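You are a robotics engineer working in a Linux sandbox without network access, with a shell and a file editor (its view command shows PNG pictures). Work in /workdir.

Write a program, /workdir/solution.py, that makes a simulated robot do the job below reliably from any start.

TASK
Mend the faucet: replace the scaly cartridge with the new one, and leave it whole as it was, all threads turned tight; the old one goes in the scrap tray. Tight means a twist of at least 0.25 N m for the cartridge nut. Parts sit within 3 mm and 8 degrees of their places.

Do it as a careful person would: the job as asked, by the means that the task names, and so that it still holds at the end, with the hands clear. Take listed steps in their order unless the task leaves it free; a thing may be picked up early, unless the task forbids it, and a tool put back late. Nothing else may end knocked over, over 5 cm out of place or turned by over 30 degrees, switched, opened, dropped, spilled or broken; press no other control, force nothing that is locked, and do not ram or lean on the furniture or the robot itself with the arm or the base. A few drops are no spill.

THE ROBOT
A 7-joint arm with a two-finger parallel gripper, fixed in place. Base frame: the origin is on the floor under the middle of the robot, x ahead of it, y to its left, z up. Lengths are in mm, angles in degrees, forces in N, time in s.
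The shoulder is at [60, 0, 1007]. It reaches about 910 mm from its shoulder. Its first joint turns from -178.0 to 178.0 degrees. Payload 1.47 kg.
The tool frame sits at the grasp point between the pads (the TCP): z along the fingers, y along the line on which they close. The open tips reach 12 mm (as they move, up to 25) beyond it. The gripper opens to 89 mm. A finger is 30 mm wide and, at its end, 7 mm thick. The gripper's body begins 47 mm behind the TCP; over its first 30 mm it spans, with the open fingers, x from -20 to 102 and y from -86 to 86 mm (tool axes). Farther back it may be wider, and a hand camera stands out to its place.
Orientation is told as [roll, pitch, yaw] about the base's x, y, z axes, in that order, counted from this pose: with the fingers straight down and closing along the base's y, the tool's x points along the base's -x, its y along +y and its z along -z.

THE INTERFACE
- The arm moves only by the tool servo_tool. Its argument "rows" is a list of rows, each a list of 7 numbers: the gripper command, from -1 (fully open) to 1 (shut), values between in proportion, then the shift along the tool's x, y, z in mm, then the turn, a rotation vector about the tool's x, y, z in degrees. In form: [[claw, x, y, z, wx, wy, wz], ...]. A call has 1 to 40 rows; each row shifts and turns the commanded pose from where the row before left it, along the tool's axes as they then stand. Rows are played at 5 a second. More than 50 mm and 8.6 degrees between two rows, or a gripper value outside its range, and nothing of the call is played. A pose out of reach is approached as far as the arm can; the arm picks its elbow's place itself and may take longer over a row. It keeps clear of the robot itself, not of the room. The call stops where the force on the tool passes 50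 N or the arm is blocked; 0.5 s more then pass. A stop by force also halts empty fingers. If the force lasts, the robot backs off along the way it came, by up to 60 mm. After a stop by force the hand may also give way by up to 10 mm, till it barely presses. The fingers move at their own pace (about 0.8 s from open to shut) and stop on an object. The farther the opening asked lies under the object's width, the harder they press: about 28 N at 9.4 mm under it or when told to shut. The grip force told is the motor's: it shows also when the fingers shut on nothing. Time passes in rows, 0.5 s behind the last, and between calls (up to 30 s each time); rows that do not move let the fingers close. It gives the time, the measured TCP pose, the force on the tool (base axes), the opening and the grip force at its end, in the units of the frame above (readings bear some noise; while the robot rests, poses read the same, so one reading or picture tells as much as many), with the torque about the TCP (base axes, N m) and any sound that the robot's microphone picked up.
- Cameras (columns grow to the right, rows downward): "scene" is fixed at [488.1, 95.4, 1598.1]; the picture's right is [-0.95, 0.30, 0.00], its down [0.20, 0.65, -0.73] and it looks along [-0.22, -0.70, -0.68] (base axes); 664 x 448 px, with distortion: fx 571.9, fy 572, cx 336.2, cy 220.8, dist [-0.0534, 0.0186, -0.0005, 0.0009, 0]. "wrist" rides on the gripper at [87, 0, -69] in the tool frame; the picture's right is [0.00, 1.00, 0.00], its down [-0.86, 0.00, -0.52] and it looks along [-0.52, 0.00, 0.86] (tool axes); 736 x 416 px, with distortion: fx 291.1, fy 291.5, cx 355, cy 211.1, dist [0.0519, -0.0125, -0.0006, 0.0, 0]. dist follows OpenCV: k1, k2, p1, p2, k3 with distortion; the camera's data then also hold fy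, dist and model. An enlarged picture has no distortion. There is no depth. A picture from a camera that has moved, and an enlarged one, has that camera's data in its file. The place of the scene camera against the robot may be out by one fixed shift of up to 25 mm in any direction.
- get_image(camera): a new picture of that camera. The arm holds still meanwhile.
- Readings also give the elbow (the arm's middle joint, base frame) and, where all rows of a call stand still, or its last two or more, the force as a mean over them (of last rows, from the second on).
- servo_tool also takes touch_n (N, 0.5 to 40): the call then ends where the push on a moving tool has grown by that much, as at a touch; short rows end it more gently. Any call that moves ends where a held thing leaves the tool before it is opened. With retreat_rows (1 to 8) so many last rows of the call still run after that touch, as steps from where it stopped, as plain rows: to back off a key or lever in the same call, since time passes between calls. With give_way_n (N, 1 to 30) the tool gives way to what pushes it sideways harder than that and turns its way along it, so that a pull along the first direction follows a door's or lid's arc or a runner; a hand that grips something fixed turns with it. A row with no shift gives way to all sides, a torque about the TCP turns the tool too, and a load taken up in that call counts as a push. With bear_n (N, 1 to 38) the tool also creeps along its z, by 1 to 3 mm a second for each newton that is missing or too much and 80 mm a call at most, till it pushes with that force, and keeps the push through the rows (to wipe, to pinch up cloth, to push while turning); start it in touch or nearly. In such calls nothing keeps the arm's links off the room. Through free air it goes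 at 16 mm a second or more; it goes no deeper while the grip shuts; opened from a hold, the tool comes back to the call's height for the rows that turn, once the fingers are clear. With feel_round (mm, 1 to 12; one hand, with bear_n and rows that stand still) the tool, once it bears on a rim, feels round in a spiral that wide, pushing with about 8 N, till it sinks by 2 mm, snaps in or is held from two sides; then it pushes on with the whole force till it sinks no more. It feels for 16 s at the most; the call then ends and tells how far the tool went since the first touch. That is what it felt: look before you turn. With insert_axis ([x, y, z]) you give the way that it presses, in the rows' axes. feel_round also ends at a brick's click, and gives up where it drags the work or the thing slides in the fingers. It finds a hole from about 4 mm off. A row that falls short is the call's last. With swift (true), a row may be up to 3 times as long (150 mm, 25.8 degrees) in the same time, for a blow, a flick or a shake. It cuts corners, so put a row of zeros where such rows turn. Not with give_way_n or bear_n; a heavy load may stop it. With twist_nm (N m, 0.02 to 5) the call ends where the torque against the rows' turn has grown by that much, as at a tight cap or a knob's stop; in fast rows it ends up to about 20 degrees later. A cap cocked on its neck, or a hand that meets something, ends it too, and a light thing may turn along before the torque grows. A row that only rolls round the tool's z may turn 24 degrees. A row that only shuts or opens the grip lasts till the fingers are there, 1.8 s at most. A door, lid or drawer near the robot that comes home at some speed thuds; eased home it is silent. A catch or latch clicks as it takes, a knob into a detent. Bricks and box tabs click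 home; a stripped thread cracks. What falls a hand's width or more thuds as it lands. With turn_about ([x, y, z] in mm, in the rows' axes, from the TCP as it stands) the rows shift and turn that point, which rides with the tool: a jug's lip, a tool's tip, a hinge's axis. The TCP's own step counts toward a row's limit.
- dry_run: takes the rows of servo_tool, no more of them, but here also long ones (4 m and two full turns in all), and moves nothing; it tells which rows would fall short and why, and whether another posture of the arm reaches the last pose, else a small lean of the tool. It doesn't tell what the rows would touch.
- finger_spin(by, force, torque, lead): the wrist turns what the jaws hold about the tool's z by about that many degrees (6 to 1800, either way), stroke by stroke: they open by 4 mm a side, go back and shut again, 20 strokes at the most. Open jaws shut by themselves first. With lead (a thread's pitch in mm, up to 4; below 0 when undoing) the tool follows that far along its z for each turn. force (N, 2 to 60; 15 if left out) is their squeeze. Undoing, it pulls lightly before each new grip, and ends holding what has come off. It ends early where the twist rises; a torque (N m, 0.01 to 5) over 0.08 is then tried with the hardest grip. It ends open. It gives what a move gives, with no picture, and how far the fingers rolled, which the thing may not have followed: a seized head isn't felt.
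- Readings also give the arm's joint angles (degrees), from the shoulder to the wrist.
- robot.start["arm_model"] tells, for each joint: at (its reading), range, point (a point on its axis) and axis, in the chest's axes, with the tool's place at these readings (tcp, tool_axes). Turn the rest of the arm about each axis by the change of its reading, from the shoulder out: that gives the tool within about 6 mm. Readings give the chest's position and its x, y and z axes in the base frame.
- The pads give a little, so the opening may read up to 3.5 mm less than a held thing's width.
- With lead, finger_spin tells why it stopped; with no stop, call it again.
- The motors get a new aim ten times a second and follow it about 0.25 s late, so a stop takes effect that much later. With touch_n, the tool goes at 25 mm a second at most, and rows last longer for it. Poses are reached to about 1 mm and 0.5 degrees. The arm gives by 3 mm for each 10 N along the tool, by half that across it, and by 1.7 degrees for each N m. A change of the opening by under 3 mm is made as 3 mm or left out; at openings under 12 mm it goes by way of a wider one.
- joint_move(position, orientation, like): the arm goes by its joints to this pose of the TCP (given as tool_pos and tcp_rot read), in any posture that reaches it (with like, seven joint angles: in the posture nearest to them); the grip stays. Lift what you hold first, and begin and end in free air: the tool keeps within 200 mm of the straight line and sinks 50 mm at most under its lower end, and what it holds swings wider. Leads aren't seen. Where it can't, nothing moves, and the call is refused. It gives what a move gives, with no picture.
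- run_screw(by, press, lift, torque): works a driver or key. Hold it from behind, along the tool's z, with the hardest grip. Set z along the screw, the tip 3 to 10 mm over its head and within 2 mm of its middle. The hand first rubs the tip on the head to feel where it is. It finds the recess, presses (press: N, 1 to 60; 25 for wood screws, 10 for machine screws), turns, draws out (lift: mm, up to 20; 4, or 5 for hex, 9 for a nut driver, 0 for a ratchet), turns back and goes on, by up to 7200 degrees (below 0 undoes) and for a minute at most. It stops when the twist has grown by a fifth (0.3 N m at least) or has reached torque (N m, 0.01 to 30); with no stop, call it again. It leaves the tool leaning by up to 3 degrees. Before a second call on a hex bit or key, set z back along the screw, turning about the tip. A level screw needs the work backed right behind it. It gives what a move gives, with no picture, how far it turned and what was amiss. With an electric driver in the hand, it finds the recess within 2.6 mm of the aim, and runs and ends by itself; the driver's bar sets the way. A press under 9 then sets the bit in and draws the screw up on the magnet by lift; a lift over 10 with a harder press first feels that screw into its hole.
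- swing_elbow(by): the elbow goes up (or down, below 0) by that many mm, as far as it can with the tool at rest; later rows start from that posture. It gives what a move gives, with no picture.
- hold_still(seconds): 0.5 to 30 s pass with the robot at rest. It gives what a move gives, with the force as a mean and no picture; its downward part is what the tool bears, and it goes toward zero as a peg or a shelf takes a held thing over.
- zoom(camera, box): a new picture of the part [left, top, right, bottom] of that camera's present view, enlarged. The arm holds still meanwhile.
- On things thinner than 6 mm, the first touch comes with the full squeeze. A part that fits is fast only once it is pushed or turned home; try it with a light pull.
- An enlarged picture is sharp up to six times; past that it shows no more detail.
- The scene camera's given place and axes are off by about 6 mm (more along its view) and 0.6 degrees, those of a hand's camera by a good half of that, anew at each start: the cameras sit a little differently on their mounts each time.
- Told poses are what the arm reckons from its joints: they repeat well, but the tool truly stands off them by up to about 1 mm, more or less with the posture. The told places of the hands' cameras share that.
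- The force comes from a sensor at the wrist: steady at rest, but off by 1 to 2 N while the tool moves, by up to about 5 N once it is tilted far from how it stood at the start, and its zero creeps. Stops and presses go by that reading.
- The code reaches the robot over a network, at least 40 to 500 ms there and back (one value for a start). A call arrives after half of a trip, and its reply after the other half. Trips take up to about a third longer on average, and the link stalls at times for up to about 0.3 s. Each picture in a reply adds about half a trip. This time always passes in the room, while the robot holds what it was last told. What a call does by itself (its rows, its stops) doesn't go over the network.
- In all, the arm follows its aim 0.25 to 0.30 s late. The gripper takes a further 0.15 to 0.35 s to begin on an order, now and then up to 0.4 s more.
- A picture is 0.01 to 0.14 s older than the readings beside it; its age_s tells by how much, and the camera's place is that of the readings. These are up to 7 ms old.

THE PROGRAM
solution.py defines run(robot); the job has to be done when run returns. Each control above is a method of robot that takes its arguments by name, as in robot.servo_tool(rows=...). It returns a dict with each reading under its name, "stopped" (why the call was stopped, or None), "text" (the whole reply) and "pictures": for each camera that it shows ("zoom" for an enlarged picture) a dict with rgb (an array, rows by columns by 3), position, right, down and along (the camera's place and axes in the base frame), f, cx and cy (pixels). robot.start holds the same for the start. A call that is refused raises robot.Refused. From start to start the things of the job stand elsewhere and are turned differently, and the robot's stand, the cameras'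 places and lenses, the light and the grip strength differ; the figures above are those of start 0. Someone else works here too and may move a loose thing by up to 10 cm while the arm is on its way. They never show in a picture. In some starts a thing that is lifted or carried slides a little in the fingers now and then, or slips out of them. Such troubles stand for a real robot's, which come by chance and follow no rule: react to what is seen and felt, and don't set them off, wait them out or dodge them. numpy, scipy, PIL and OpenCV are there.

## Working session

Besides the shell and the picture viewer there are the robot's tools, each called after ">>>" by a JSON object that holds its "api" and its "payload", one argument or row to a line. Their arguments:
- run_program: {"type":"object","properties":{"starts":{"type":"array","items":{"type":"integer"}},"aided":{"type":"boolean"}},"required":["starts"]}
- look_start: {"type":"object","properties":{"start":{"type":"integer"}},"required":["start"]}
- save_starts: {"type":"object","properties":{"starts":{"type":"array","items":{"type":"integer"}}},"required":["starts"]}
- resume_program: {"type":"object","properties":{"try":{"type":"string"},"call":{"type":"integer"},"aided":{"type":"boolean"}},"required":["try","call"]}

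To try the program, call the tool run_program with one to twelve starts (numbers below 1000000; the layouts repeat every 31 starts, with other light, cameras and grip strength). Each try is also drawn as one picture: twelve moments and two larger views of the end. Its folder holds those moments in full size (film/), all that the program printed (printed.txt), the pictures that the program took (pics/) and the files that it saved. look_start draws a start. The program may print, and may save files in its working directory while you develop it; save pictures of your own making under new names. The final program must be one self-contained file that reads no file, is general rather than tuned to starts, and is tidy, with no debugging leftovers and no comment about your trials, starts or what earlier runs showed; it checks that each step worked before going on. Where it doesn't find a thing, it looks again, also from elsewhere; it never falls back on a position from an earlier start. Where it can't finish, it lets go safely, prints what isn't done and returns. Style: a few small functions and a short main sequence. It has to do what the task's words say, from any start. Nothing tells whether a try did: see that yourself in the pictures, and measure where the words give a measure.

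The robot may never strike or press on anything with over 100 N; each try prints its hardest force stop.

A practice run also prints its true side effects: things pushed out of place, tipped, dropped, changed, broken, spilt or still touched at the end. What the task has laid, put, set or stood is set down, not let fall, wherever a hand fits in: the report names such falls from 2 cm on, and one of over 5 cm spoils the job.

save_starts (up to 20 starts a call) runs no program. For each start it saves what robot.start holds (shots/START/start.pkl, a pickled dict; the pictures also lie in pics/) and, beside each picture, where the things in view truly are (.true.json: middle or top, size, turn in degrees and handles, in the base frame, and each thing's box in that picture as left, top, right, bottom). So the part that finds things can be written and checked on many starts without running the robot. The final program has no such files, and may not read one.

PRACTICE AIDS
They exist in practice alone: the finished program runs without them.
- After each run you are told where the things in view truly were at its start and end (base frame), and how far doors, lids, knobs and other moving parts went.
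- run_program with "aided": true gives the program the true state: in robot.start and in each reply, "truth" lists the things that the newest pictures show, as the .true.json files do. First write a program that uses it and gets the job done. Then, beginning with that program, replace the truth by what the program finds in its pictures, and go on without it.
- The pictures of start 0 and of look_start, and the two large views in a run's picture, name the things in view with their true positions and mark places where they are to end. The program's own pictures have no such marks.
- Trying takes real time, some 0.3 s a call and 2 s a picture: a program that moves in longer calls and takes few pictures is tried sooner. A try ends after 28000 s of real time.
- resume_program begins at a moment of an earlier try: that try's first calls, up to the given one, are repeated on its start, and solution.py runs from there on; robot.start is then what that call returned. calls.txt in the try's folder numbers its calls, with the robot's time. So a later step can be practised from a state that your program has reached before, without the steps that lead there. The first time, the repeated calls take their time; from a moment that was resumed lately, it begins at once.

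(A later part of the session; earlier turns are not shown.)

View /workdir/pics/all_scene0.png

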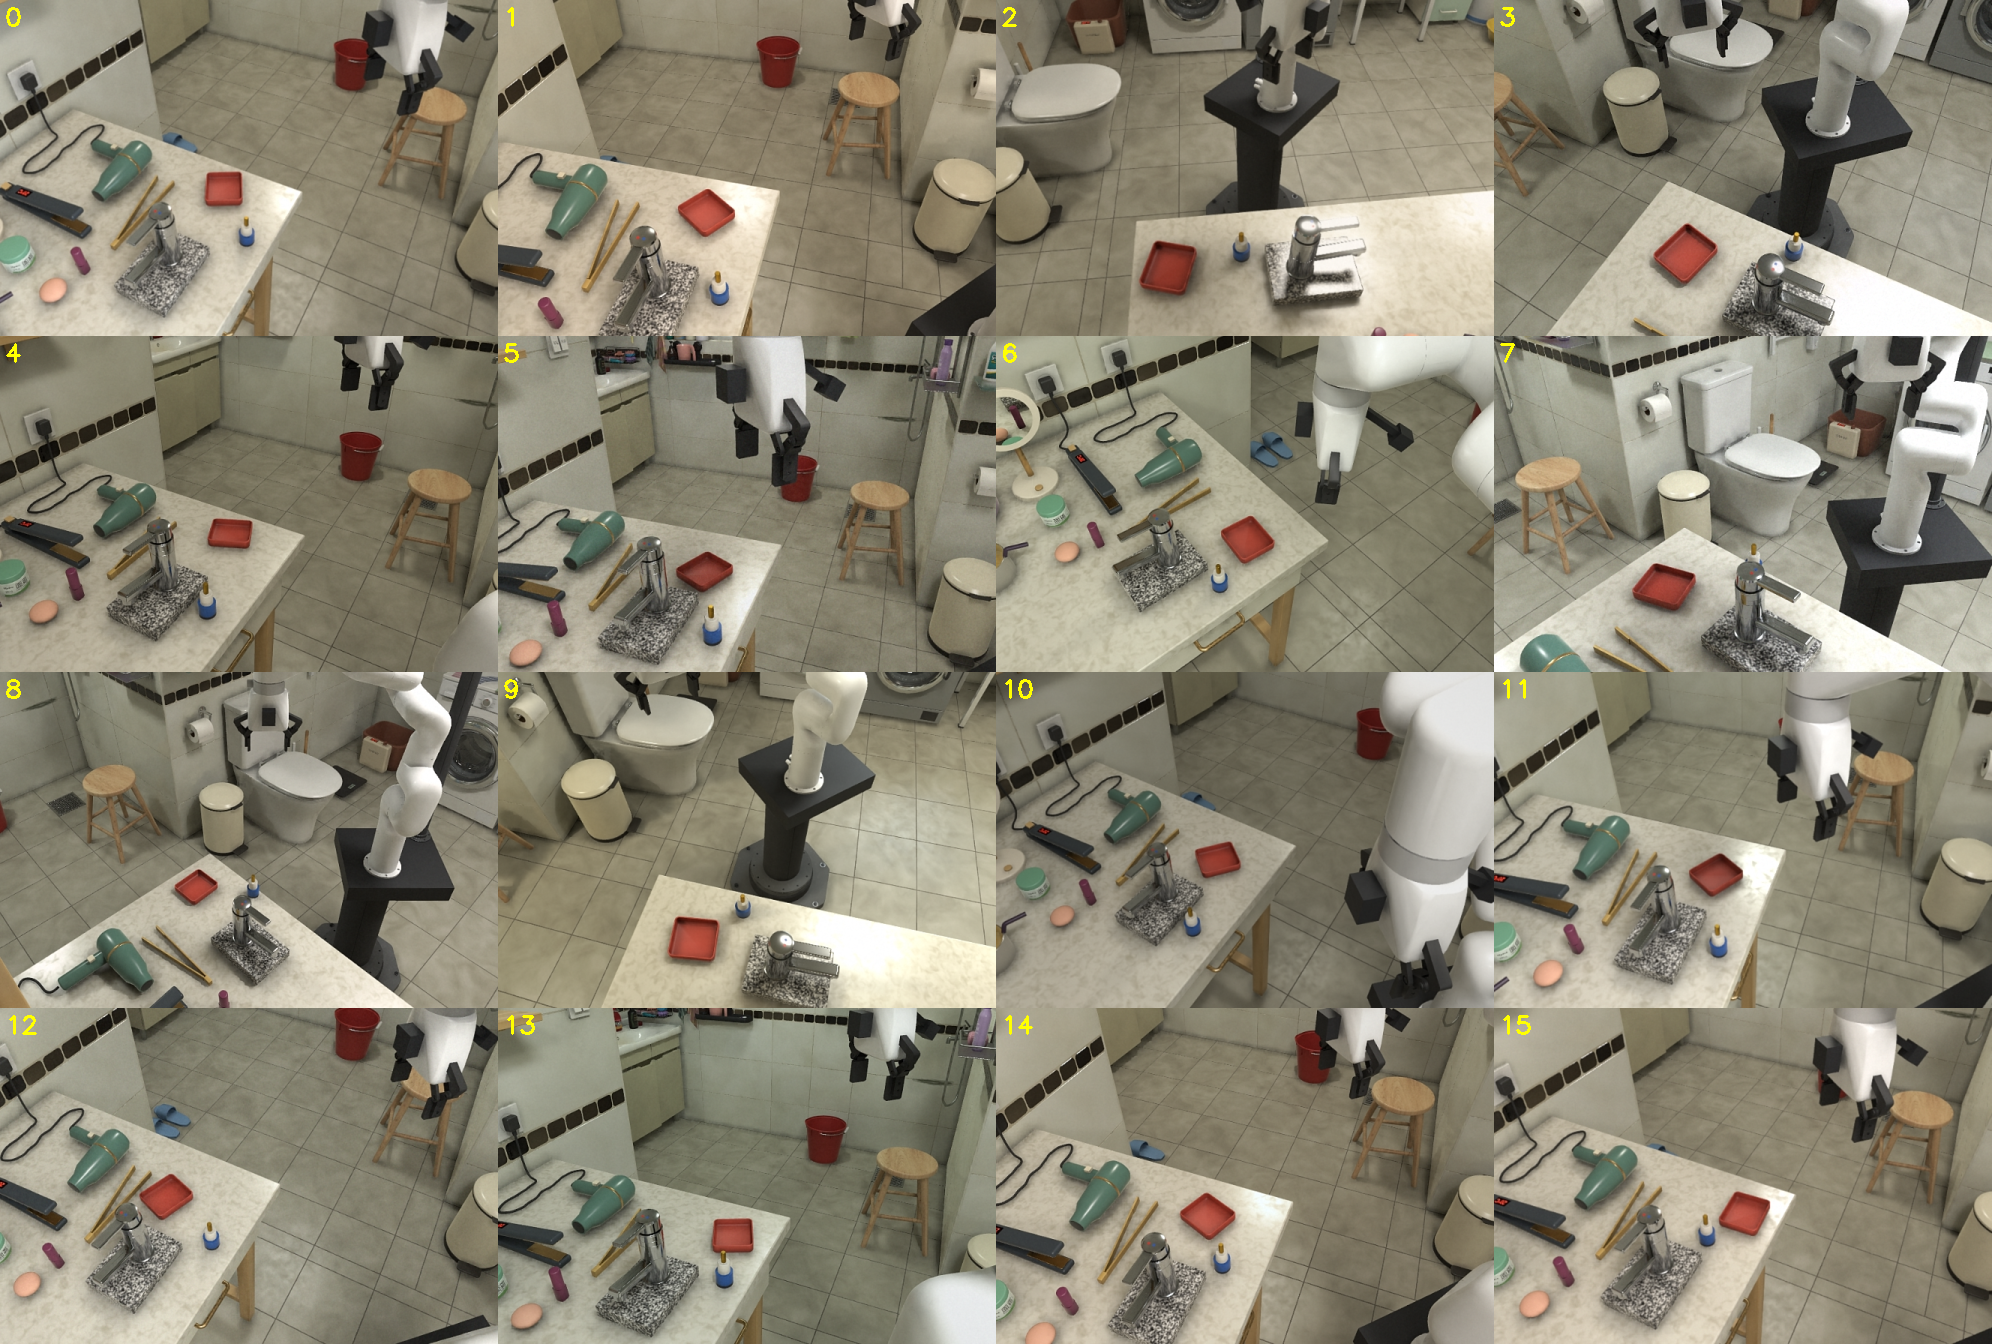

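View /workdir/pics/all_scene1.png

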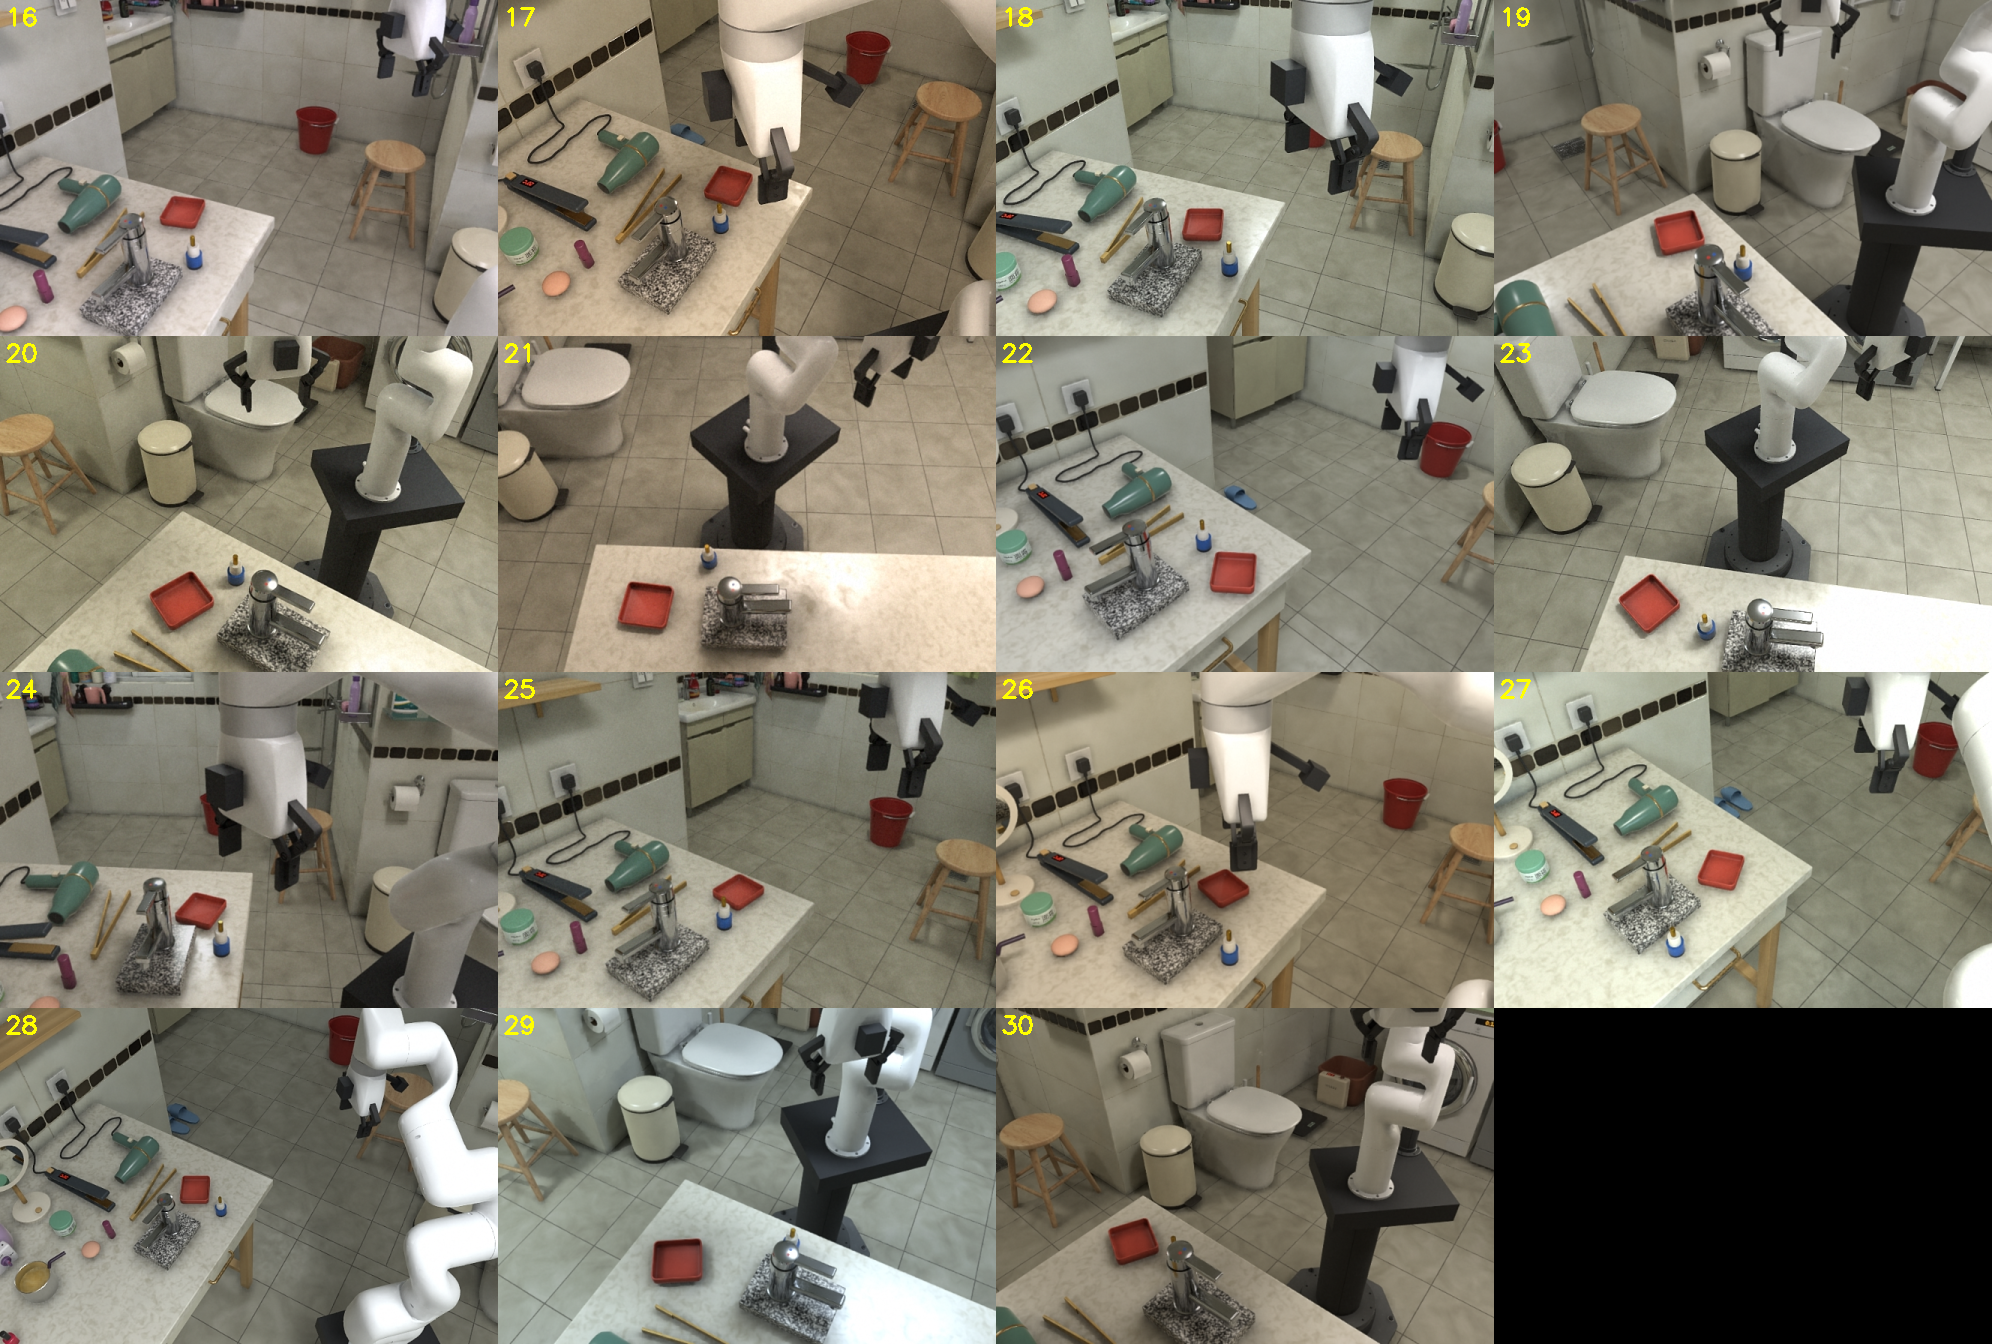

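```bash
mkdir -p /workdir/dev; cd /workdir; cat > dev/base.py <<'E'
import numpy as np, cv2, pickle
from scipy.spatial.transform import Rotation as Rot
R0 = np.diag([-1.0, 1.0, -1.0])
def rot(yaw, pitch=0.0, roll=0.0):
    return Rot.from_euler('xyz', [roll, pitch, yaw], degrees=True).as_matrix() @ R0
def claw_for(w):
    return float(np.clip(1 - 2 * w / 89.0, -1, 1))
class Arm:
    def __init__(s, robot, claw=-1.0):
        s.r = robot; s.claw = claw; s.note(robot.start); s.n = 0
    def note(s, rep):
        s.last = rep
        if 'tool_pos' in rep:
            s.p = np.array(rep['tool_pos'], float)
            s.R = Rot.from_euler('xyz', rep['tcp_rot'], degrees=True).as_matrix() @ R0
        return rep
    def show(s, tag=''):
        print('##', tag, '|', s.last['text'].replace('\n', ' | '))
    def brief(s, tag=''):
        r = s.last
        print('#', tag, 't', r.get('clock'), 'p', r.get('tool_pos'), 'r', r.get('tcp_rot'), 'F', r.get('ft_force'), 'T', r.get('torque'), 'w', r.get('gripper_width'), r.get('gripper_force'), 'stop', r['stopped'])
    def rows_to(s, p, R, step=40.0, turn=8.0):
        dp = np.asarray(p, float) - s.p
        rv = Rot.from_matrix(s.R.T @ R).as_rotvec()
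        n = max(1, int(np.ceil(max(np.linalg.norm(dp) / step, np.degrees(np.linalg.norm(rv)) / turn))))
        rows = []
        for i in range(n):
            Ri = s.R @ Rot.from_rotvec(rv * i / n).as_matrix()
            rows.append([s.claw, *map(float, Ri.T @ dp / n), *map(float, np.degrees(rv) / n)])
        return rows
    def move(s, p, R=None, step=40.0, turn=8.0, hold=0, **kw):
        R = s.R if R is None else R
        rows = s.rows_to(p, R, step, turn) + [[s.claw, 0, 0, 0, 0, 0, 0]] * hold
        for i in range(0, len(rows), 40):
            rep = s.note(s.r.servo_tool(rows=rows[i:i + 40], **kw))
            if rep['stopped']: break
        return rep
    def grip(s, w, n=2):
        s.claw = claw_for(w)
        return s.note(s.r.servo_tool(rows=[[s.claw, 0, 0, 0, 0, 0, 0]] * n))
    def pic(s, cam='wrist'):
        return s.r.get_image(camera=cam)['pictures'][cam]
    def zoom_at(s, cam, c, pt, half):
        uv = project(c, np.array(pt, float))
        h, w = c['rgb'].shape[:2]
        hw = half * w / h
        box = [uv[0] - hw, uv[1] - half, uv[0] + hw, uv[1] + half]
        box = [int(round(np.clip(b, 0, m))) for b, m in zip(box, (w, h, w, h))]
        return s.r.zoom(camera=cam, box=box)['pictures']['zoom']
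def project(c, P):
    d = np.asarray(P, float) - c['position']
    z = d @ c['along']; x = d @ c['right'] / z; y = d @ c['down'] / z
    if c.get('dist') is not None:
        k1, k2, p1, p2, k3 = c['dist']; r2 = x * x + y * y
        g = 1 + k1 * r2 + k2 * r2 ** 2 + k3 * r2 ** 3
        x, y = x * g + 2 * p1 * x * y + p2 * (r2 + 2 * x * x), y * g + p1 * (r2 + 2 * y * y) + 2 * p2 * x * y
    return np.stack([c['cx'] + c['f'] * x, c['cy'] + c.get('fy', c['f']) * y], -1)
def truth(rep):
    return {t['name']: t for t in rep.get('truth', [])}
def save(name, c):
    cv2.imwrite(name + '.png', c['rgb'][..., ::-1]); pickle.dump(c, open(name + '.pkl', 'wb'))
E
cat > dev/e1.py <<'E'
def run(robot):
    a = Arm(robot)
    print(robot.start.get('truth'))
    F = np.array([506, -463, 960.]); C = np.array([335, -475, 860.])
    s = robot.start['pictures']['scene']
    save('z_scene_f', a.zoom_at('scene', s, F + [10, 10, -20], 45))
    save('z_scene_c', a.zoom_at('scene', s, C, 30))
    k = 0
    for yaw in (-45, -135, 45):
        R = rot(yaw)
        a.move([F[0], F[1], 1100], R); a.show('above')
        d = np.array([np.cos(np.radians(yaw)), np.sin(np.radians(yaw)), 0])
        a.move(F - d * 75 + [0, 0, 60], R); a.brief()
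        c = a.pic(); save(f'w{k}', c); save(f'z{k}', a.zoom_at('wrist', c, F, 60)); k += 1
        a.move(a.p + [0, 0, 80])
    R = rot(-45)
    a.move([C[0], C[1], 1100], R)
    a.move([C[0] - 20, C[1] + 20, 940], R); a.show()
    c = a.pic(); save(f'w{k}', c); save(f'z{k}', a.zoom_at('wrist', c, C, 60)); k += 1
    print({k: v for k, v in c.items() if k != 'rgb'})
    z = a.zoom_at('wrist', c, C, 35)
    print({k: (v if k != 'rgb' else v.shape) for k, v in z.items()})
E
cat dev/base.py dev/e1.py > solution.py
```

```text
(no output)
```

>>> {"api": "run_program", "payload": {
  "starts": [0],
  "aided": true
}}

```text
start 0: the program ran to its end; ended at 24 s after 22 calls; force stops 0; side effects: none; picture: runs/004_start0/film.png
truly, at the start (base frame, mm): new cartridge middle [335.0, -475.0, 860.0], turned -81.0 degrees; faucet handle middle [529.0, -440.0, 983.0], turned -135.0 degrees; cover ring middle [506.0, -463.0, 960.0], turned -135.0 degrees; mixer scrap top [344.0, -638.0, 824.0], turned -106.0 degrees
truly, at the end (base frame, mm): new cartridge middle [335.0, -475.0, 860.0], turned -81.0 degrees; faucet handle middle [529.0, -440.0, 983.0], turned -135.0 degrees; cover ring middle [506.0, -463.0, 960.0], turned -135.0 degrees; mixer scrap top [344.0, -638.0, 824.0], turned -106.0 degrees; scrap tray middle [344.0, -638.0, 831.0], turned -106.0 degrees; spare faucet body middle [526.0, -443.0, 886.0], turned -135.0 degrees; towel tongs middle [542.0, -620.0, 828.0], turned -135.0 degrees; sprung arm of the tongs middle [551.0, -649.0, 828.0], turned to 12.0 degrees (shut 0.0, open 12.0); right bench drawer middle [539.0, -536.0, 669.0], slid to 0.0 (shut 0.0, open 400.0); lipstick cap middle [686.0, -502.0, 871.0],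 turned -135.0 degrees; lipstick middle [686.0, -502.0, 853.0], turned -135.0 degrees; hair dryer middle [621.0, -791.0, 853.0], turned -135.0 degrees; makeup sponge middle [746.0, -463.0, 834.0]
truly, parts that move: sprung arm of the tongs turns from 0 (shut) to 12 (open) degrees: 12 at the start, 12 to 12 on the way, 12 at the end; straightener arm turns from -9 (shut) to 0 (open) degrees: -9 at the start, -9 to -9 on the way, -9 at the end; right bench drawer slides from 0 (shut) to 400 (open) mm: 0 at the start, 0 to 0 on the way, 0 at the end; hair dryer switch slides from 0 (shut) to 18 (open) mm: 0 at the start, 0 to 0 on the way, 0 at the end
9] F [-0.1, -0.1, -0.2] T [0.03, 0.0, 0.0] w 88.9 0.0 stop None
## above | clock: 9.7 | tool_pos: [467.4, -424.6, 1100.1] | tcp_rot: [-0.2, 0.0, -69.4] | ft_force: [0.2, -0.2, -0.1] | torque: [0.04, 0.04, 0.0] | gripper_width: 88.9 | gripper_force: 0.0 | joint angles: [-10.6, 61.9, -108.1, 55.0, 74.5, 119.6, 175.1] | elbow: [296.9, -94.9, 1160.0] | out of reach, approached as far as the arm can: row 4 (row 4: joint 7 at its end (1 is at the shoulder); short by 4.0 mm and 5.0 degrees) | joints allow a turn about the tool's z of: [0.0, -360.0] | chest position: [0.1, -0.0, 1007.1] | chest axes: [[1.0, 0.0, 0.0], [0.0, 1.0, 0.0], [0.0, 0.0, 1.0]]
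#  t 10.5 p [468.4, -424.2, 1099.2] r [-0.2, -0.1, -70.4] F [-0.1, -0.1, -0.6] T [0.02, -0.01, 0.0] w 88.9 0.1 stop None
## above | clock: 15.1 | tool_pos: [497.7, -451.3, 1099.6] | tcp_rot: [-0.1, -0.3, 18.3] | ft_force: [0.3, -0.3, -0.2] | torque: [0.04, 0.05, 0.01] | gripper_width: 88.9 | gripper_force: 0.1 | joint angles: [-35.2, 62.5, -118.6, 20.6, 107.1, 125.4, 104.3] | elbow: [236.1, -181.1, 1165.1] | out of reach, approached as far as the arm can: row 12 (row 12: the arm is stretched; short by 4.0 mm and 4.0 degrees) | joints allow a turn about the tool's z of: [70.0, -290.0] | chest position: [0.1, -0.0, 1007.1] | chest axes: [[1.0, 0.0, 0.0], [0.0, 1.0, 0.0], [0.0, 0.0, 1.0]]
#  t 16.6 p [452.5, -515.7, 1018.8] r [-0.3, -0.5, 44.9] F [0.6, 0.1, -0.4] T [0.0, 0.1, 0.0] w 88.9 0.1 stop None
##  | clock: 23.4 | tool_pos: [313.7, -453.5, 939.7] | tcp_rot: [0.2, 0.2, -44.7] | ft_force: [-0.5, 0.1, -0.4] | torque: [0.0, -0.04, 0.0] | gripper_width: 88.9 | gripper_force: 0.1 | joint angles: [-5.8, 93.1, -119.2, 101.2, 87.2, 119.4, 117.8] | elbow: [348.0, -74.9, 1017.0] | joints allow a turn about the tool's z of: [50.0, -290.0] | chest position: [0.1, -0.0, 1007.1] | chest axes: [[1.0, 0.0, 0.0001], [0.0, 1.0, 0.0], [-0.0001, 0.0, 1.0]]
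{'position': array([ 253.5, -392. , 1009.2]), 'right': array([0.7044, 0.7098, 0.0008]), 'down': array([ 0.6098, -0.6058,  0.511 ]), 'along': array([ 0.3633, -0.3594, -0.8596]), 'f': 291.1, 'cx': 355.0, 'cy': 211.1, 'fy': 291.5, 'dist': array([ 0.0519, -0.0125, -0.0006,  0.    ,  0.    ]), 'model': 'radial', 'age_s': 0.107}
{'position': array([ 253.2, -392.1, 1009.7]), 'right': array([7.050e-01, 7.092e-01, 5.000e-04]), 'down': array([ 0.6094, -0.6061,  0.5112]), 'along': array([ 0.3629, -0.3601, -0.8595]), 'f': 1737.1, 'cx': 382.8, 'cy': -11.5, 'age_s': 0.074, 'rgb': (416, 736, 3)}
```

```bash
cd /workdir; ls runs/004_start0 runs/004_start0/*/; cat runs/004_start0/printed.txt; cat runs/004_start0/calls.txt | cut -c1-200
cat > dev/mont.py <<'E'
import sys, cv2, numpy as np
out=sys.argv[1]; cols=int(sys.argv[2]); fs=sys.argv[3:]
ims=[cv2.imread(f) for f in fs]
h=max(i.shape[0] for i in ims); w=max(i.shape[1] for i in ims)
t=[]
for f,i in zip(fs,ims):
    c=np.zeros((h,w,3),np.uint8); c[:i.shape[0],:i.shape[1]]=i
    cv2.putText(c,f.split('/')[-1],(4,16),0,0.5,(0,255,255),1); t.append(c)
while len(t)%cols: t.append(t[0]*0)
cv2.imwrite(out,np.vstack([np.hstack(t[k:k+cols]) for k in range(0,len(t),cols)]))
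E
cd runs/004_start0; python3 ../../dev/mont.py ../../pics/m.png 2 z_scene_f.png z_scene_c.png w0.png z0.png w2.png z2.png w3.png z3.png
```

```text
runs/004_start0:
calls.txt
film
film.png
pics
printed.txt
solution.py
w0.pkl
w0.png
w1.pkl
w1.png
w2.pkl
w2.png
w3.pkl
w3.png
z0.pkl
z0.png
z1.pkl
z1.png
z2.pkl
z2.png
z3.pkl
z3.png
z_scene_c.pkl
z_scene_c.png
z_scene_f.pkl
z_scene_f.png

runs/004_start0/film/:
00_0s.png
01_0s.png
02_6s.png
03_6s.png
04_11s.png
05_11s.png
06_17s.png
07_17s.png
08_22s.png
09_22s.png
10_24s.png
11_24s.png

runs/004_start0/pics/:
000_scene.json
000_scene.png
000_wrist.json
000_wrist.png
001_zoom.json
001_zoom.png
002_zoom.json
002_zoom.png
006_wrist.json
006_wrist.png
007_zoom.json
007_zoom.png
011_wrist.json
011_wrist.png
013_zoom.json
013_zoom.png
018_wrist.json
018_wrist.png
019_zoom.json
019_zoom.png
024_wrist.json
024_wrist.png
025_zoom.json
025_zoom.png
026_zoom.json
026_zoom.png
[{'name': 'new cartridge', 'centre': [335.0, -475.0, 860.0], 'size': [35.0, 35.0, 80.0], 'yaw': -81.0, 'tilt': 0, 'foot_top_z': [820.0, 900.0]}, {'name': 'faucet handle', 'centre': [529.0, -440.0, 983.0], 'size': [109.0, 44.0, 29.0], 'yaw': -135.0, 'tilt': 2, 'foot_top_z': [967.0, 1000.0]}, {'name': 'cover ring', 'centre': [506.0, -463.0, 960.0], 'size': [49.0, 49.0, 16.0], 'yaw': -135.0, 'tilt': 0, 'foot_top_z': [952.0, 968.0]}, {'name': 'mixer scrap', 'top': [344.0, -638.0, 824.0], 'size': [94.0, 84.0], 'yaw': -106.0}]
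## above | clock: 3.4 | tool_pos: [485.0, -457.1, 1107.9] | tcp_rot: [-0.1, 0.0, -42.7] | ft_force: [0.2, -0.1, 0.1] | torque: [0.02, 0.03, 0.0] | gripper_width: 88.9 | gripper_force: 0.0 | joint angles: [-48.2, 46.2, 4.3, 25.2, -3.4, 108.6, 176.4] | elbow: [227.9, -182.1, 1171.9] | out of reach, approached as far as the arm can: row 11 (row 11: joint 7 at its end (1 is at the shoulder); short by 23.0 mm and 3.0 degrees) | joints allow a turn about the tool's z of: [0.0, -360.0] | chest position: [0.1, -0.0, 1007.1] | chest axes: [[1.0, 0.0001, 0.0], [-0.0001, 1.0, 0.0], [0.0, 0.0, 1.0]]
#  t 5.6 p [453.1, -410.7, 1020.4] r [0.4, -0.2, -44.9] F [-0.1, -0.1, -0.2] T [0.03, 0.0, 0.0] w 88.9 0.0 stop None
## above | clock: 9.7 | tool_pos: [467.4, -424.6, 1100.1] | tcp_rot: [-0.2, 0.0, -69.4] | ft_force: [0.2, -0.2, -0.1] | torque: [0.04, 0.04, 0.0] | gripper_width: 88.9 | gripper_force: 0.0 | joint angles: [-10.6, 61.9, -108.1, 55.0, 74.5, 119.6, 175.1] | elbow: [296.9, -94.9, 1160.0] | out of reach, approached as far as the arm can: row 4 (row 4: joint 7 at its end (1 is at the shoulder); short by 4.0 mm and 5.0 degrees) | joints allow a turn about the tool's z of: [0.0, -360.0] | chest position: [0.1, -0.0, 1007.1] | chest axes: [[1.0, 0.0, 0.0], [0.0, 1.0, 0.0], [0.0, 0.0, 1.0]]
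#  t 10.5 p [468.4, -424.2, 1099.2] r [-0.2, -0.1, -70.4] F [-0.1, -0.1, -0.6] T [0.02, -0.01, 0.0] w 88.9 0.1 stop None
## above | clock: 15.1 | tool_pos: [497.7, -451.3, 1099.6] | tcp_rot: [-0.1, -0.3, 18.3] | ft_force: [0.3, -0.3, -0.2] | torque: [0.04, 0.05, 0.01] | gripper_width: 88.9 | gripper_force: 0.1 | joint angles: [-35.2, 62.5, -118.6, 20.6, 107.1, 125.4, 104.3] | elbow: [236.1, -181.1, 1165.1] | out of reach, approached as far as the arm can: row 12 (row 12: the arm is stretched; short by 4.0 mm and 4.0 degrees) | joints allow a turn about the tool's z of: [70.0, -290.0] | chest position: [0.1, -0.0, 1007.1] | chest axes: [[1.0, 0.0, 0.0], [0.0, 1.0, 0.0], [0.0, 0.0, 1.0]]
#  t 16.6 p [452.5, -515.7, 1018.8] r [-0.3, -0.5, 44.9] F [0.6, 0.1, -0.4] T [0.0, 0.1, 0.0] w 88.9 0.1 stop None
##  | clock: 23.4 | tool_pos: [313.7, -453.5, 939.7] | tcp_rot: [0.2, 0.2, -44.7] | ft_force: [-0.5, 0.1, -0.4] | torque: [0.0, -0.04, 0.0] | gripper_width: 88.9 | gripper_force: 0.1 | joint angles: [-5.8, 93.1, -119.2, 101.2, 87.2, 119.4, 117.8] | elbow: [348.0, -74.9, 1017.0] | joints allow a turn about the tool's z of: [50.0, -290.0] | chest position: [0.1, -0.0, 1007.1] | chest axes: [[1.0, 0.0, 0.0001], [0.0, 1.0, 0.0], [-0.0001, 0.0, 1.0]]
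{'position': array([ 253.5, -392. , 1009.2]), 'right': array([0.7044, 0.7098, 0.0008]), 'down': array([ 0.6098, -0.6058,  0.511 ]), 'along': array([ 0.3633, -0.3594, -0.8596]), 'f': 291.1, 'cx': 355.0, 'cy': 211.1, 'fy': 291.5, 'dist': array([ 0.0519, -0.0125, -0.0006,  0.    ,  0.    ]), 'model': 'radial', 'age_s': 0.107}
{'position': array([ 253.2, -392.1, 1009.7]), 'right': array([7.050e-01, 7.092e-01, 5.000e-04]), 'down': array([ 0.6094, -0.6061,  0.5112]), 'along': array([ 0.3629, -0.3601, -0.8595]), 'f': 1737.1, 'cx': 382.8, 'cy': -11.5, 'age_s': 0.074, 'rgb': (416, 736, 3)}
1 0.1 s zoom
2 0.3 s zoom
3 3.4 s servo_tool
4 5.6 s servo_tool
5 5.7 s get_image
6 5.9 s zoom
7 7.2 s servo_tool
8 9.7 s servo_tool
9 10.5 s servo_tool
10 10.6 s get_image
11 10.8 s zoom
12 11.9 s servo_tool
13 15.1 s servo_tool
14 16.6 s servo_tool
15 16.7 s get_image
16 16.9 s zoom
17 18.6 s servo_tool
18 21.6 s servo_tool
19 23.4 s servo_tool
20 23.5 s get_image
21 23.7 s zoom
22 23.9 s zoom
```

View /workdir/pics/m.png

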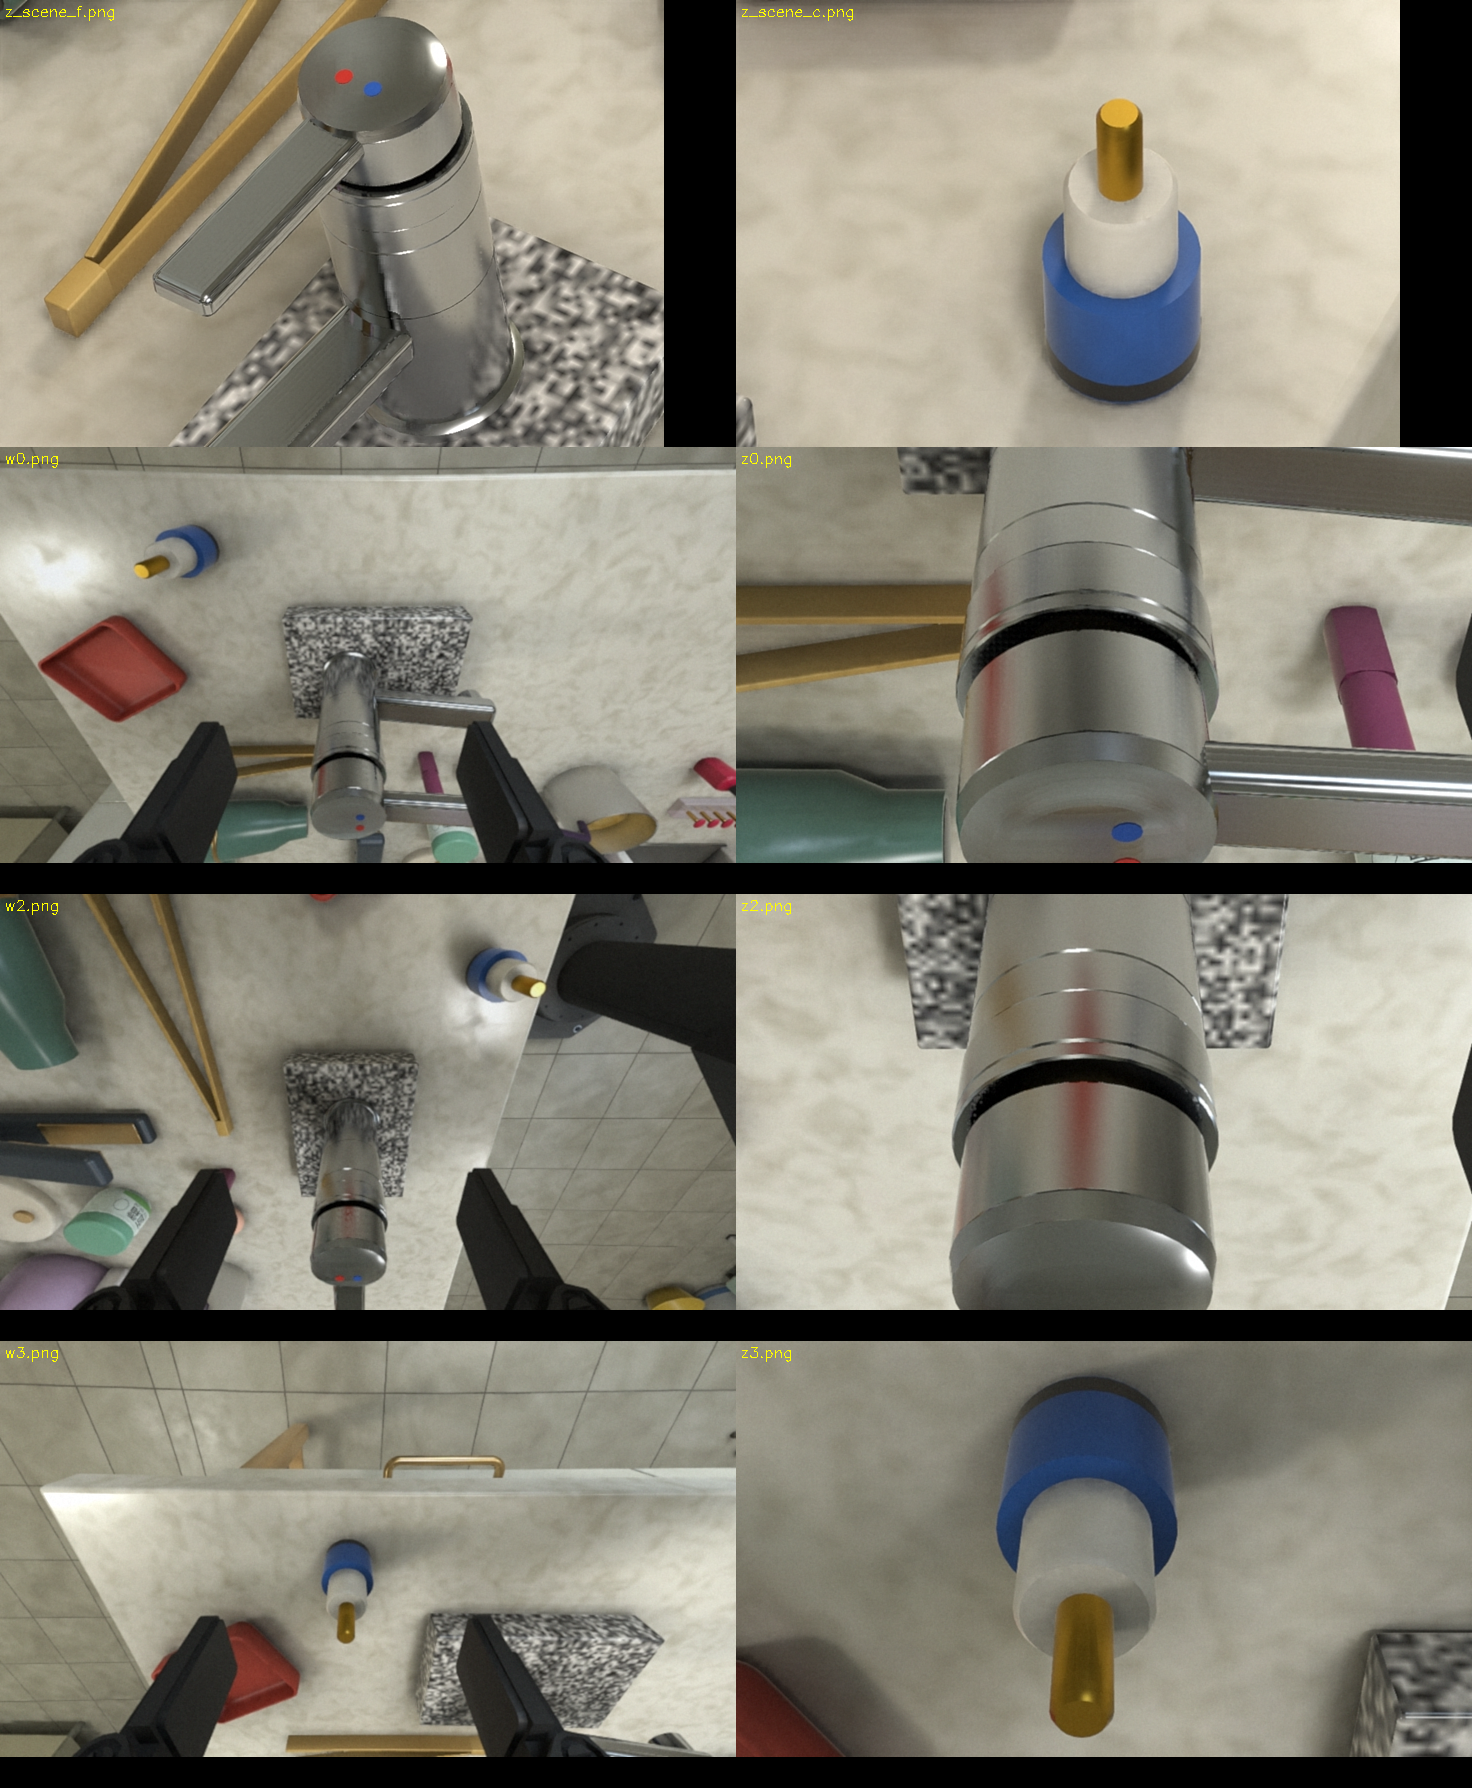

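```bash
cd /workdir; python3 -c "
import pickle
for s in range(31):
    d=pickle.load(open(f'shots/{s}/start.pkl','rb')); print(s,d['joint angles'],d['pictures']['wrist']['f'],d['pictures']['wrist']['rgb'].shape,d['pictures']['wrist']['position']-d['tool_pos'],d['pictures']['wrist']['along'], d['pictures']['scene']['f'])
"
cat > dev/e2.py <<'E'
def run(robot):
    a = Arm(robot)
    F = np.array([506, -463, 960.]); C = np.array([335, -475, 860.])
    R = rot(45)
    a.move([430, -350, 1050], R); a.show()
    a.move([430, -350, 870], R)
    for w in (89, 70, 58, 50, 44, 35, 24, 10, 0):
        a.grip(w, 4)
        a.move([430, -350, 852], R, hold=2); a.brief('pre')
        a.move([430, -350, 825], R, step=2, touch_n=3); a.brief(f'touch {w}')
        a.note(robot.hold_still(seconds=0.5)); a.brief('still')
        a.move([430, -350, 860], R)
    a.show()
    a.grip(70)
    a.move([430, -350, 1040], R)
    a.move([506, -463, 1040], R); a.show()
    a.move([506, -463, 995], R, step=10, hold=2); a.show()
    a.grip(0, 1); a.show()
    a.note(robot.hold_still(seconds=0.5)); a.brief('still')
    save('w0', a.pic())
    for i in range(8):
        a.move(a.p + [0, 0, 4], R, step=2, hold=2); a.brief('pull')
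    s = robot.start['pictures']['scene']
    save('s0', a.zoom_at('scene', s, F + [0, 0, 30], 45))
    save('w1', a.pic())
    print(a.last.get('truth'))
E
cat dev/base.py dev/e2.py > solution.py
```

```text
0 [-76.8, -9.6, -0.7, 79.7, -0.1, 109.9, 102.4] 291.1 (416, 736, 3) [-86.6   0.9  68.7] [ 5.174e-01  4.000e-04 -8.557e-01] 571.9
1 [-88.1, -1.7, 0.0, 84.1, 0.0, 97.6, 91.8] 291.1 (416, 736, 3) [-87.3  -0.8  68.7] [ 0.5176 -0.001  -0.8556] 571.9
2 [-54.3, -7.3, -0.4, 92.4, 0.0, 94.9, 125.4] 291.1 (416, 736, 3) [-87.7  -0.1  68.8] [ 0.5174  0.0018 -0.8557] 558.9
3 [-67.6, -8.4, -0.4, 92.6, 0.0, 95.9, 112.0] 291.1 (416, 736, 3) [-87.3  -1.1  68.9] [ 0.5174  0.0012 -0.8557] 571.9
4 [-80.9, -10.6, -0.2, 83.2, 0.0, 107.4, 99.0] 291.1 (416, 736, 3) [-87.3   0.7  68.7] [ 5.172e-01  3.000e-04 -8.559e-01] 571.9
5 [-37.9, -6.1, 0.8, 83.3, 0.2, 103.0, 143.3] 291.1 (416, 736, 3) [-86.2  -0.7  68.6] [ 5.162e-01 -4.000e-04 -8.565e-01] 571.9
6 [-58.8, -6.0, -0.8, 91.6, -0.1, 94.4, 120.4] 291.1 (416, 736, 3) [-87.4  -0.9  68.6] [ 5.181e-01 -3.000e-04 -8.554e-01] 571.9
7 [-25.6, -25.9, -11.7, 101.5, -5.2, 103.8, 142.6] 291.1 (416, 736, 3) [-86.    0.5  68.6] [ 5.180e-01  4.000e-04 -8.553e-01] 571.9
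8 [-85.0, -7.0, -0.2, 82.4, 0.0, 104.6, 94.9] 291.1 (416, 736, 3) [-86.6   1.   69. ] [ 0.516  -0.0009 -0.8566] 571.9
9 [-82.9, -6.7, -0.3, 82.2, 0.0, 104.5, 96.8] 291.1 (416, 736, 3) [-86.    0.4  68.8] [ 5.188e-01 -2.000e-04 -8.550e-01] 516.2
10 [71.8, -44.7, -28.5, 105.3, -21.5, 114.1, -138.3] 291.1 (416, 736, 3) [-85.5   0.1  68.6] [ 0.5182  0.0009 -0.8552] 571.9
11 [-29.1, -12.7, -16.2, 93.6, -3.6, 98.6, 134.5] 291.1 (416, 736, 3) [-85.2  -0.7  67.5] [ 0.5171 -0.0012 -0.856 ] 571.9
12 [-92.7, -15.5, 0.1, 93.0, 0.0, 102.5, 87.3] 291.1 (416, 736, 3) [-87.2  -0.9  68.6] [ 0.5184  0.0018 -0.8552] 571.9
13 [-102.9, -8.5, -0.2, 85.4, 0.0, 103.1, 77.0] 291.1 (416, 736, 3) [-87.6  -0.1  68.6] [ 5.160e-01  8.000e-04 -8.566e-01] 571.9
14 [-78.6, -14.2, -0.1, 92.8, 0.0, 101.4, 101.3] 291.1 (416, 736, 3) [-86.2  -1.1  68.4] [ 5.17e-01 -8.00e-04 -8.56e-01] 571.9
15 [-62.4, -13.7, 0.6, 94.0, 0.1, 99.7, 118.2] 291.1 (416, 736, 3) [-87.6   0.6  68.7] [ 0.5165 -0.0018 -0.8563] 571.9
16 [-97.8, -8.8, 0.2, 84.2, 0.0, 104.6, 82.3] 291.1 (416, 736, 3) [-85.5  -0.9  68.7] [ 0.5158  0.0025 -0.8567] 571.9
17 [-37.3, -17.1, 5.6, 87.6, 1.7, 109.4, 148.5] 291.1 (416, 736, 3) [-87.3  -0.9  68.9] [ 5.179e-01  8.000e-04 -8.555e-01] 571.9
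18 [-25.6, -23.1, -11.5, 94.8, -4.7, 107.8, 142.4] 291.1 (416, 736, 3) [-87.5  -0.2  68.9] [ 5.184e-01 -5.000e-04 -8.551e-01] 571.9
19 [-65.0, -24.0, -0.9, 104.2, -0.4, 99.7, 114.1] 291.1 (416, 736, 3) [-87.9  -0.1  68.6] [ 5.167e-01  7.000e-04 -8.561e-01] 571.9
20 [-62.1, -11.8, -1.8, 95.7, -0.4, 96.2, 116.2] 291.1 (416, 736, 3) [-86.7  -1.   68.7] [ 5.176e-01 -3.000e-04 -8.557e-01] 571.9
21 [-100.7, -40.8, 43.8, 88.6, 31.4, 119.3, 131.9] 291.1 (416, 736, 3) [-87.7   0.4  68.4] [ 0.519   0.0014 -0.8548] 571.9
22 [-81.3, -7.4, 0.1, 93.7, 0.1, 93.7, 98.8] 291.1 (416, 736, 3) [-87.9  -0.1  68.5] [ 5.181e-01 -4.000e-04 -8.554e-01] 571.9
23 [-86.5, -43.2, 42.4, 100.2, 29.6, 111.5, 139.2] 291.1 (416, 736, 3) [-87.4  -0.4  68.7] [ 0.517  -0.0045 -0.856 ] 571.9
24 [-109.9, -39.4, 57.9, 86.8, 35.6, 112.3, 136.3] 291.1 (416, 736, 3) [-86.6  -0.8  68.8] [ 5.166e-01  5.000e-04 -8.562e-01] 571.9
25 [-80.9, -21.2, -1.2, 89.0, -0.4, 112.1, 97.9] 291.1 (416, 736, 3) [-86.6   0.8  68.5] [ 0.518   0.0009 -0.8554] 571.9
26 [-35.4, -22.2, 1.0, 101.5, 0.4, 100.7, 145.6] 291.1 (416, 736, 3) [-86.1   0.7  68.8] [ 0.5164  0.0021 -0.8563] 571.9
27 [-87.1, -20.7, 0.3, 89.0, 0.1, 111.7, 93.3] 291.1 (416, 736, 3) [-85.7   0.   68.6] [ 5.151e-01  4.000e-04 -8.572e-01] 571.9
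28 [-92.5, -7.3, -1.0, 79.2, -0.1, 108.0, 86.4] 291.1 (416, 736, 3) [-85.8  -0.5  68.5] [ 0.5183 -0.0009 -0.8552] 571.9
29 [-36.0, -26.6, -2.9, 106.2, -1.3, 100.4, 141.2] 291.1 (416, 736, 3) [-87.6  -0.3  68.8] [ 0.518  -0.0014 -0.8554] 571.9
30 [-36.5, -21.0, 6.8, 88.8, 2.7, 112.0, 150.8] 291.1 (416, 736, 3) [-86.9   0.5  68.5] [ 5.177e-01 -5.000e-04 -8.556e-01] 571.9
```

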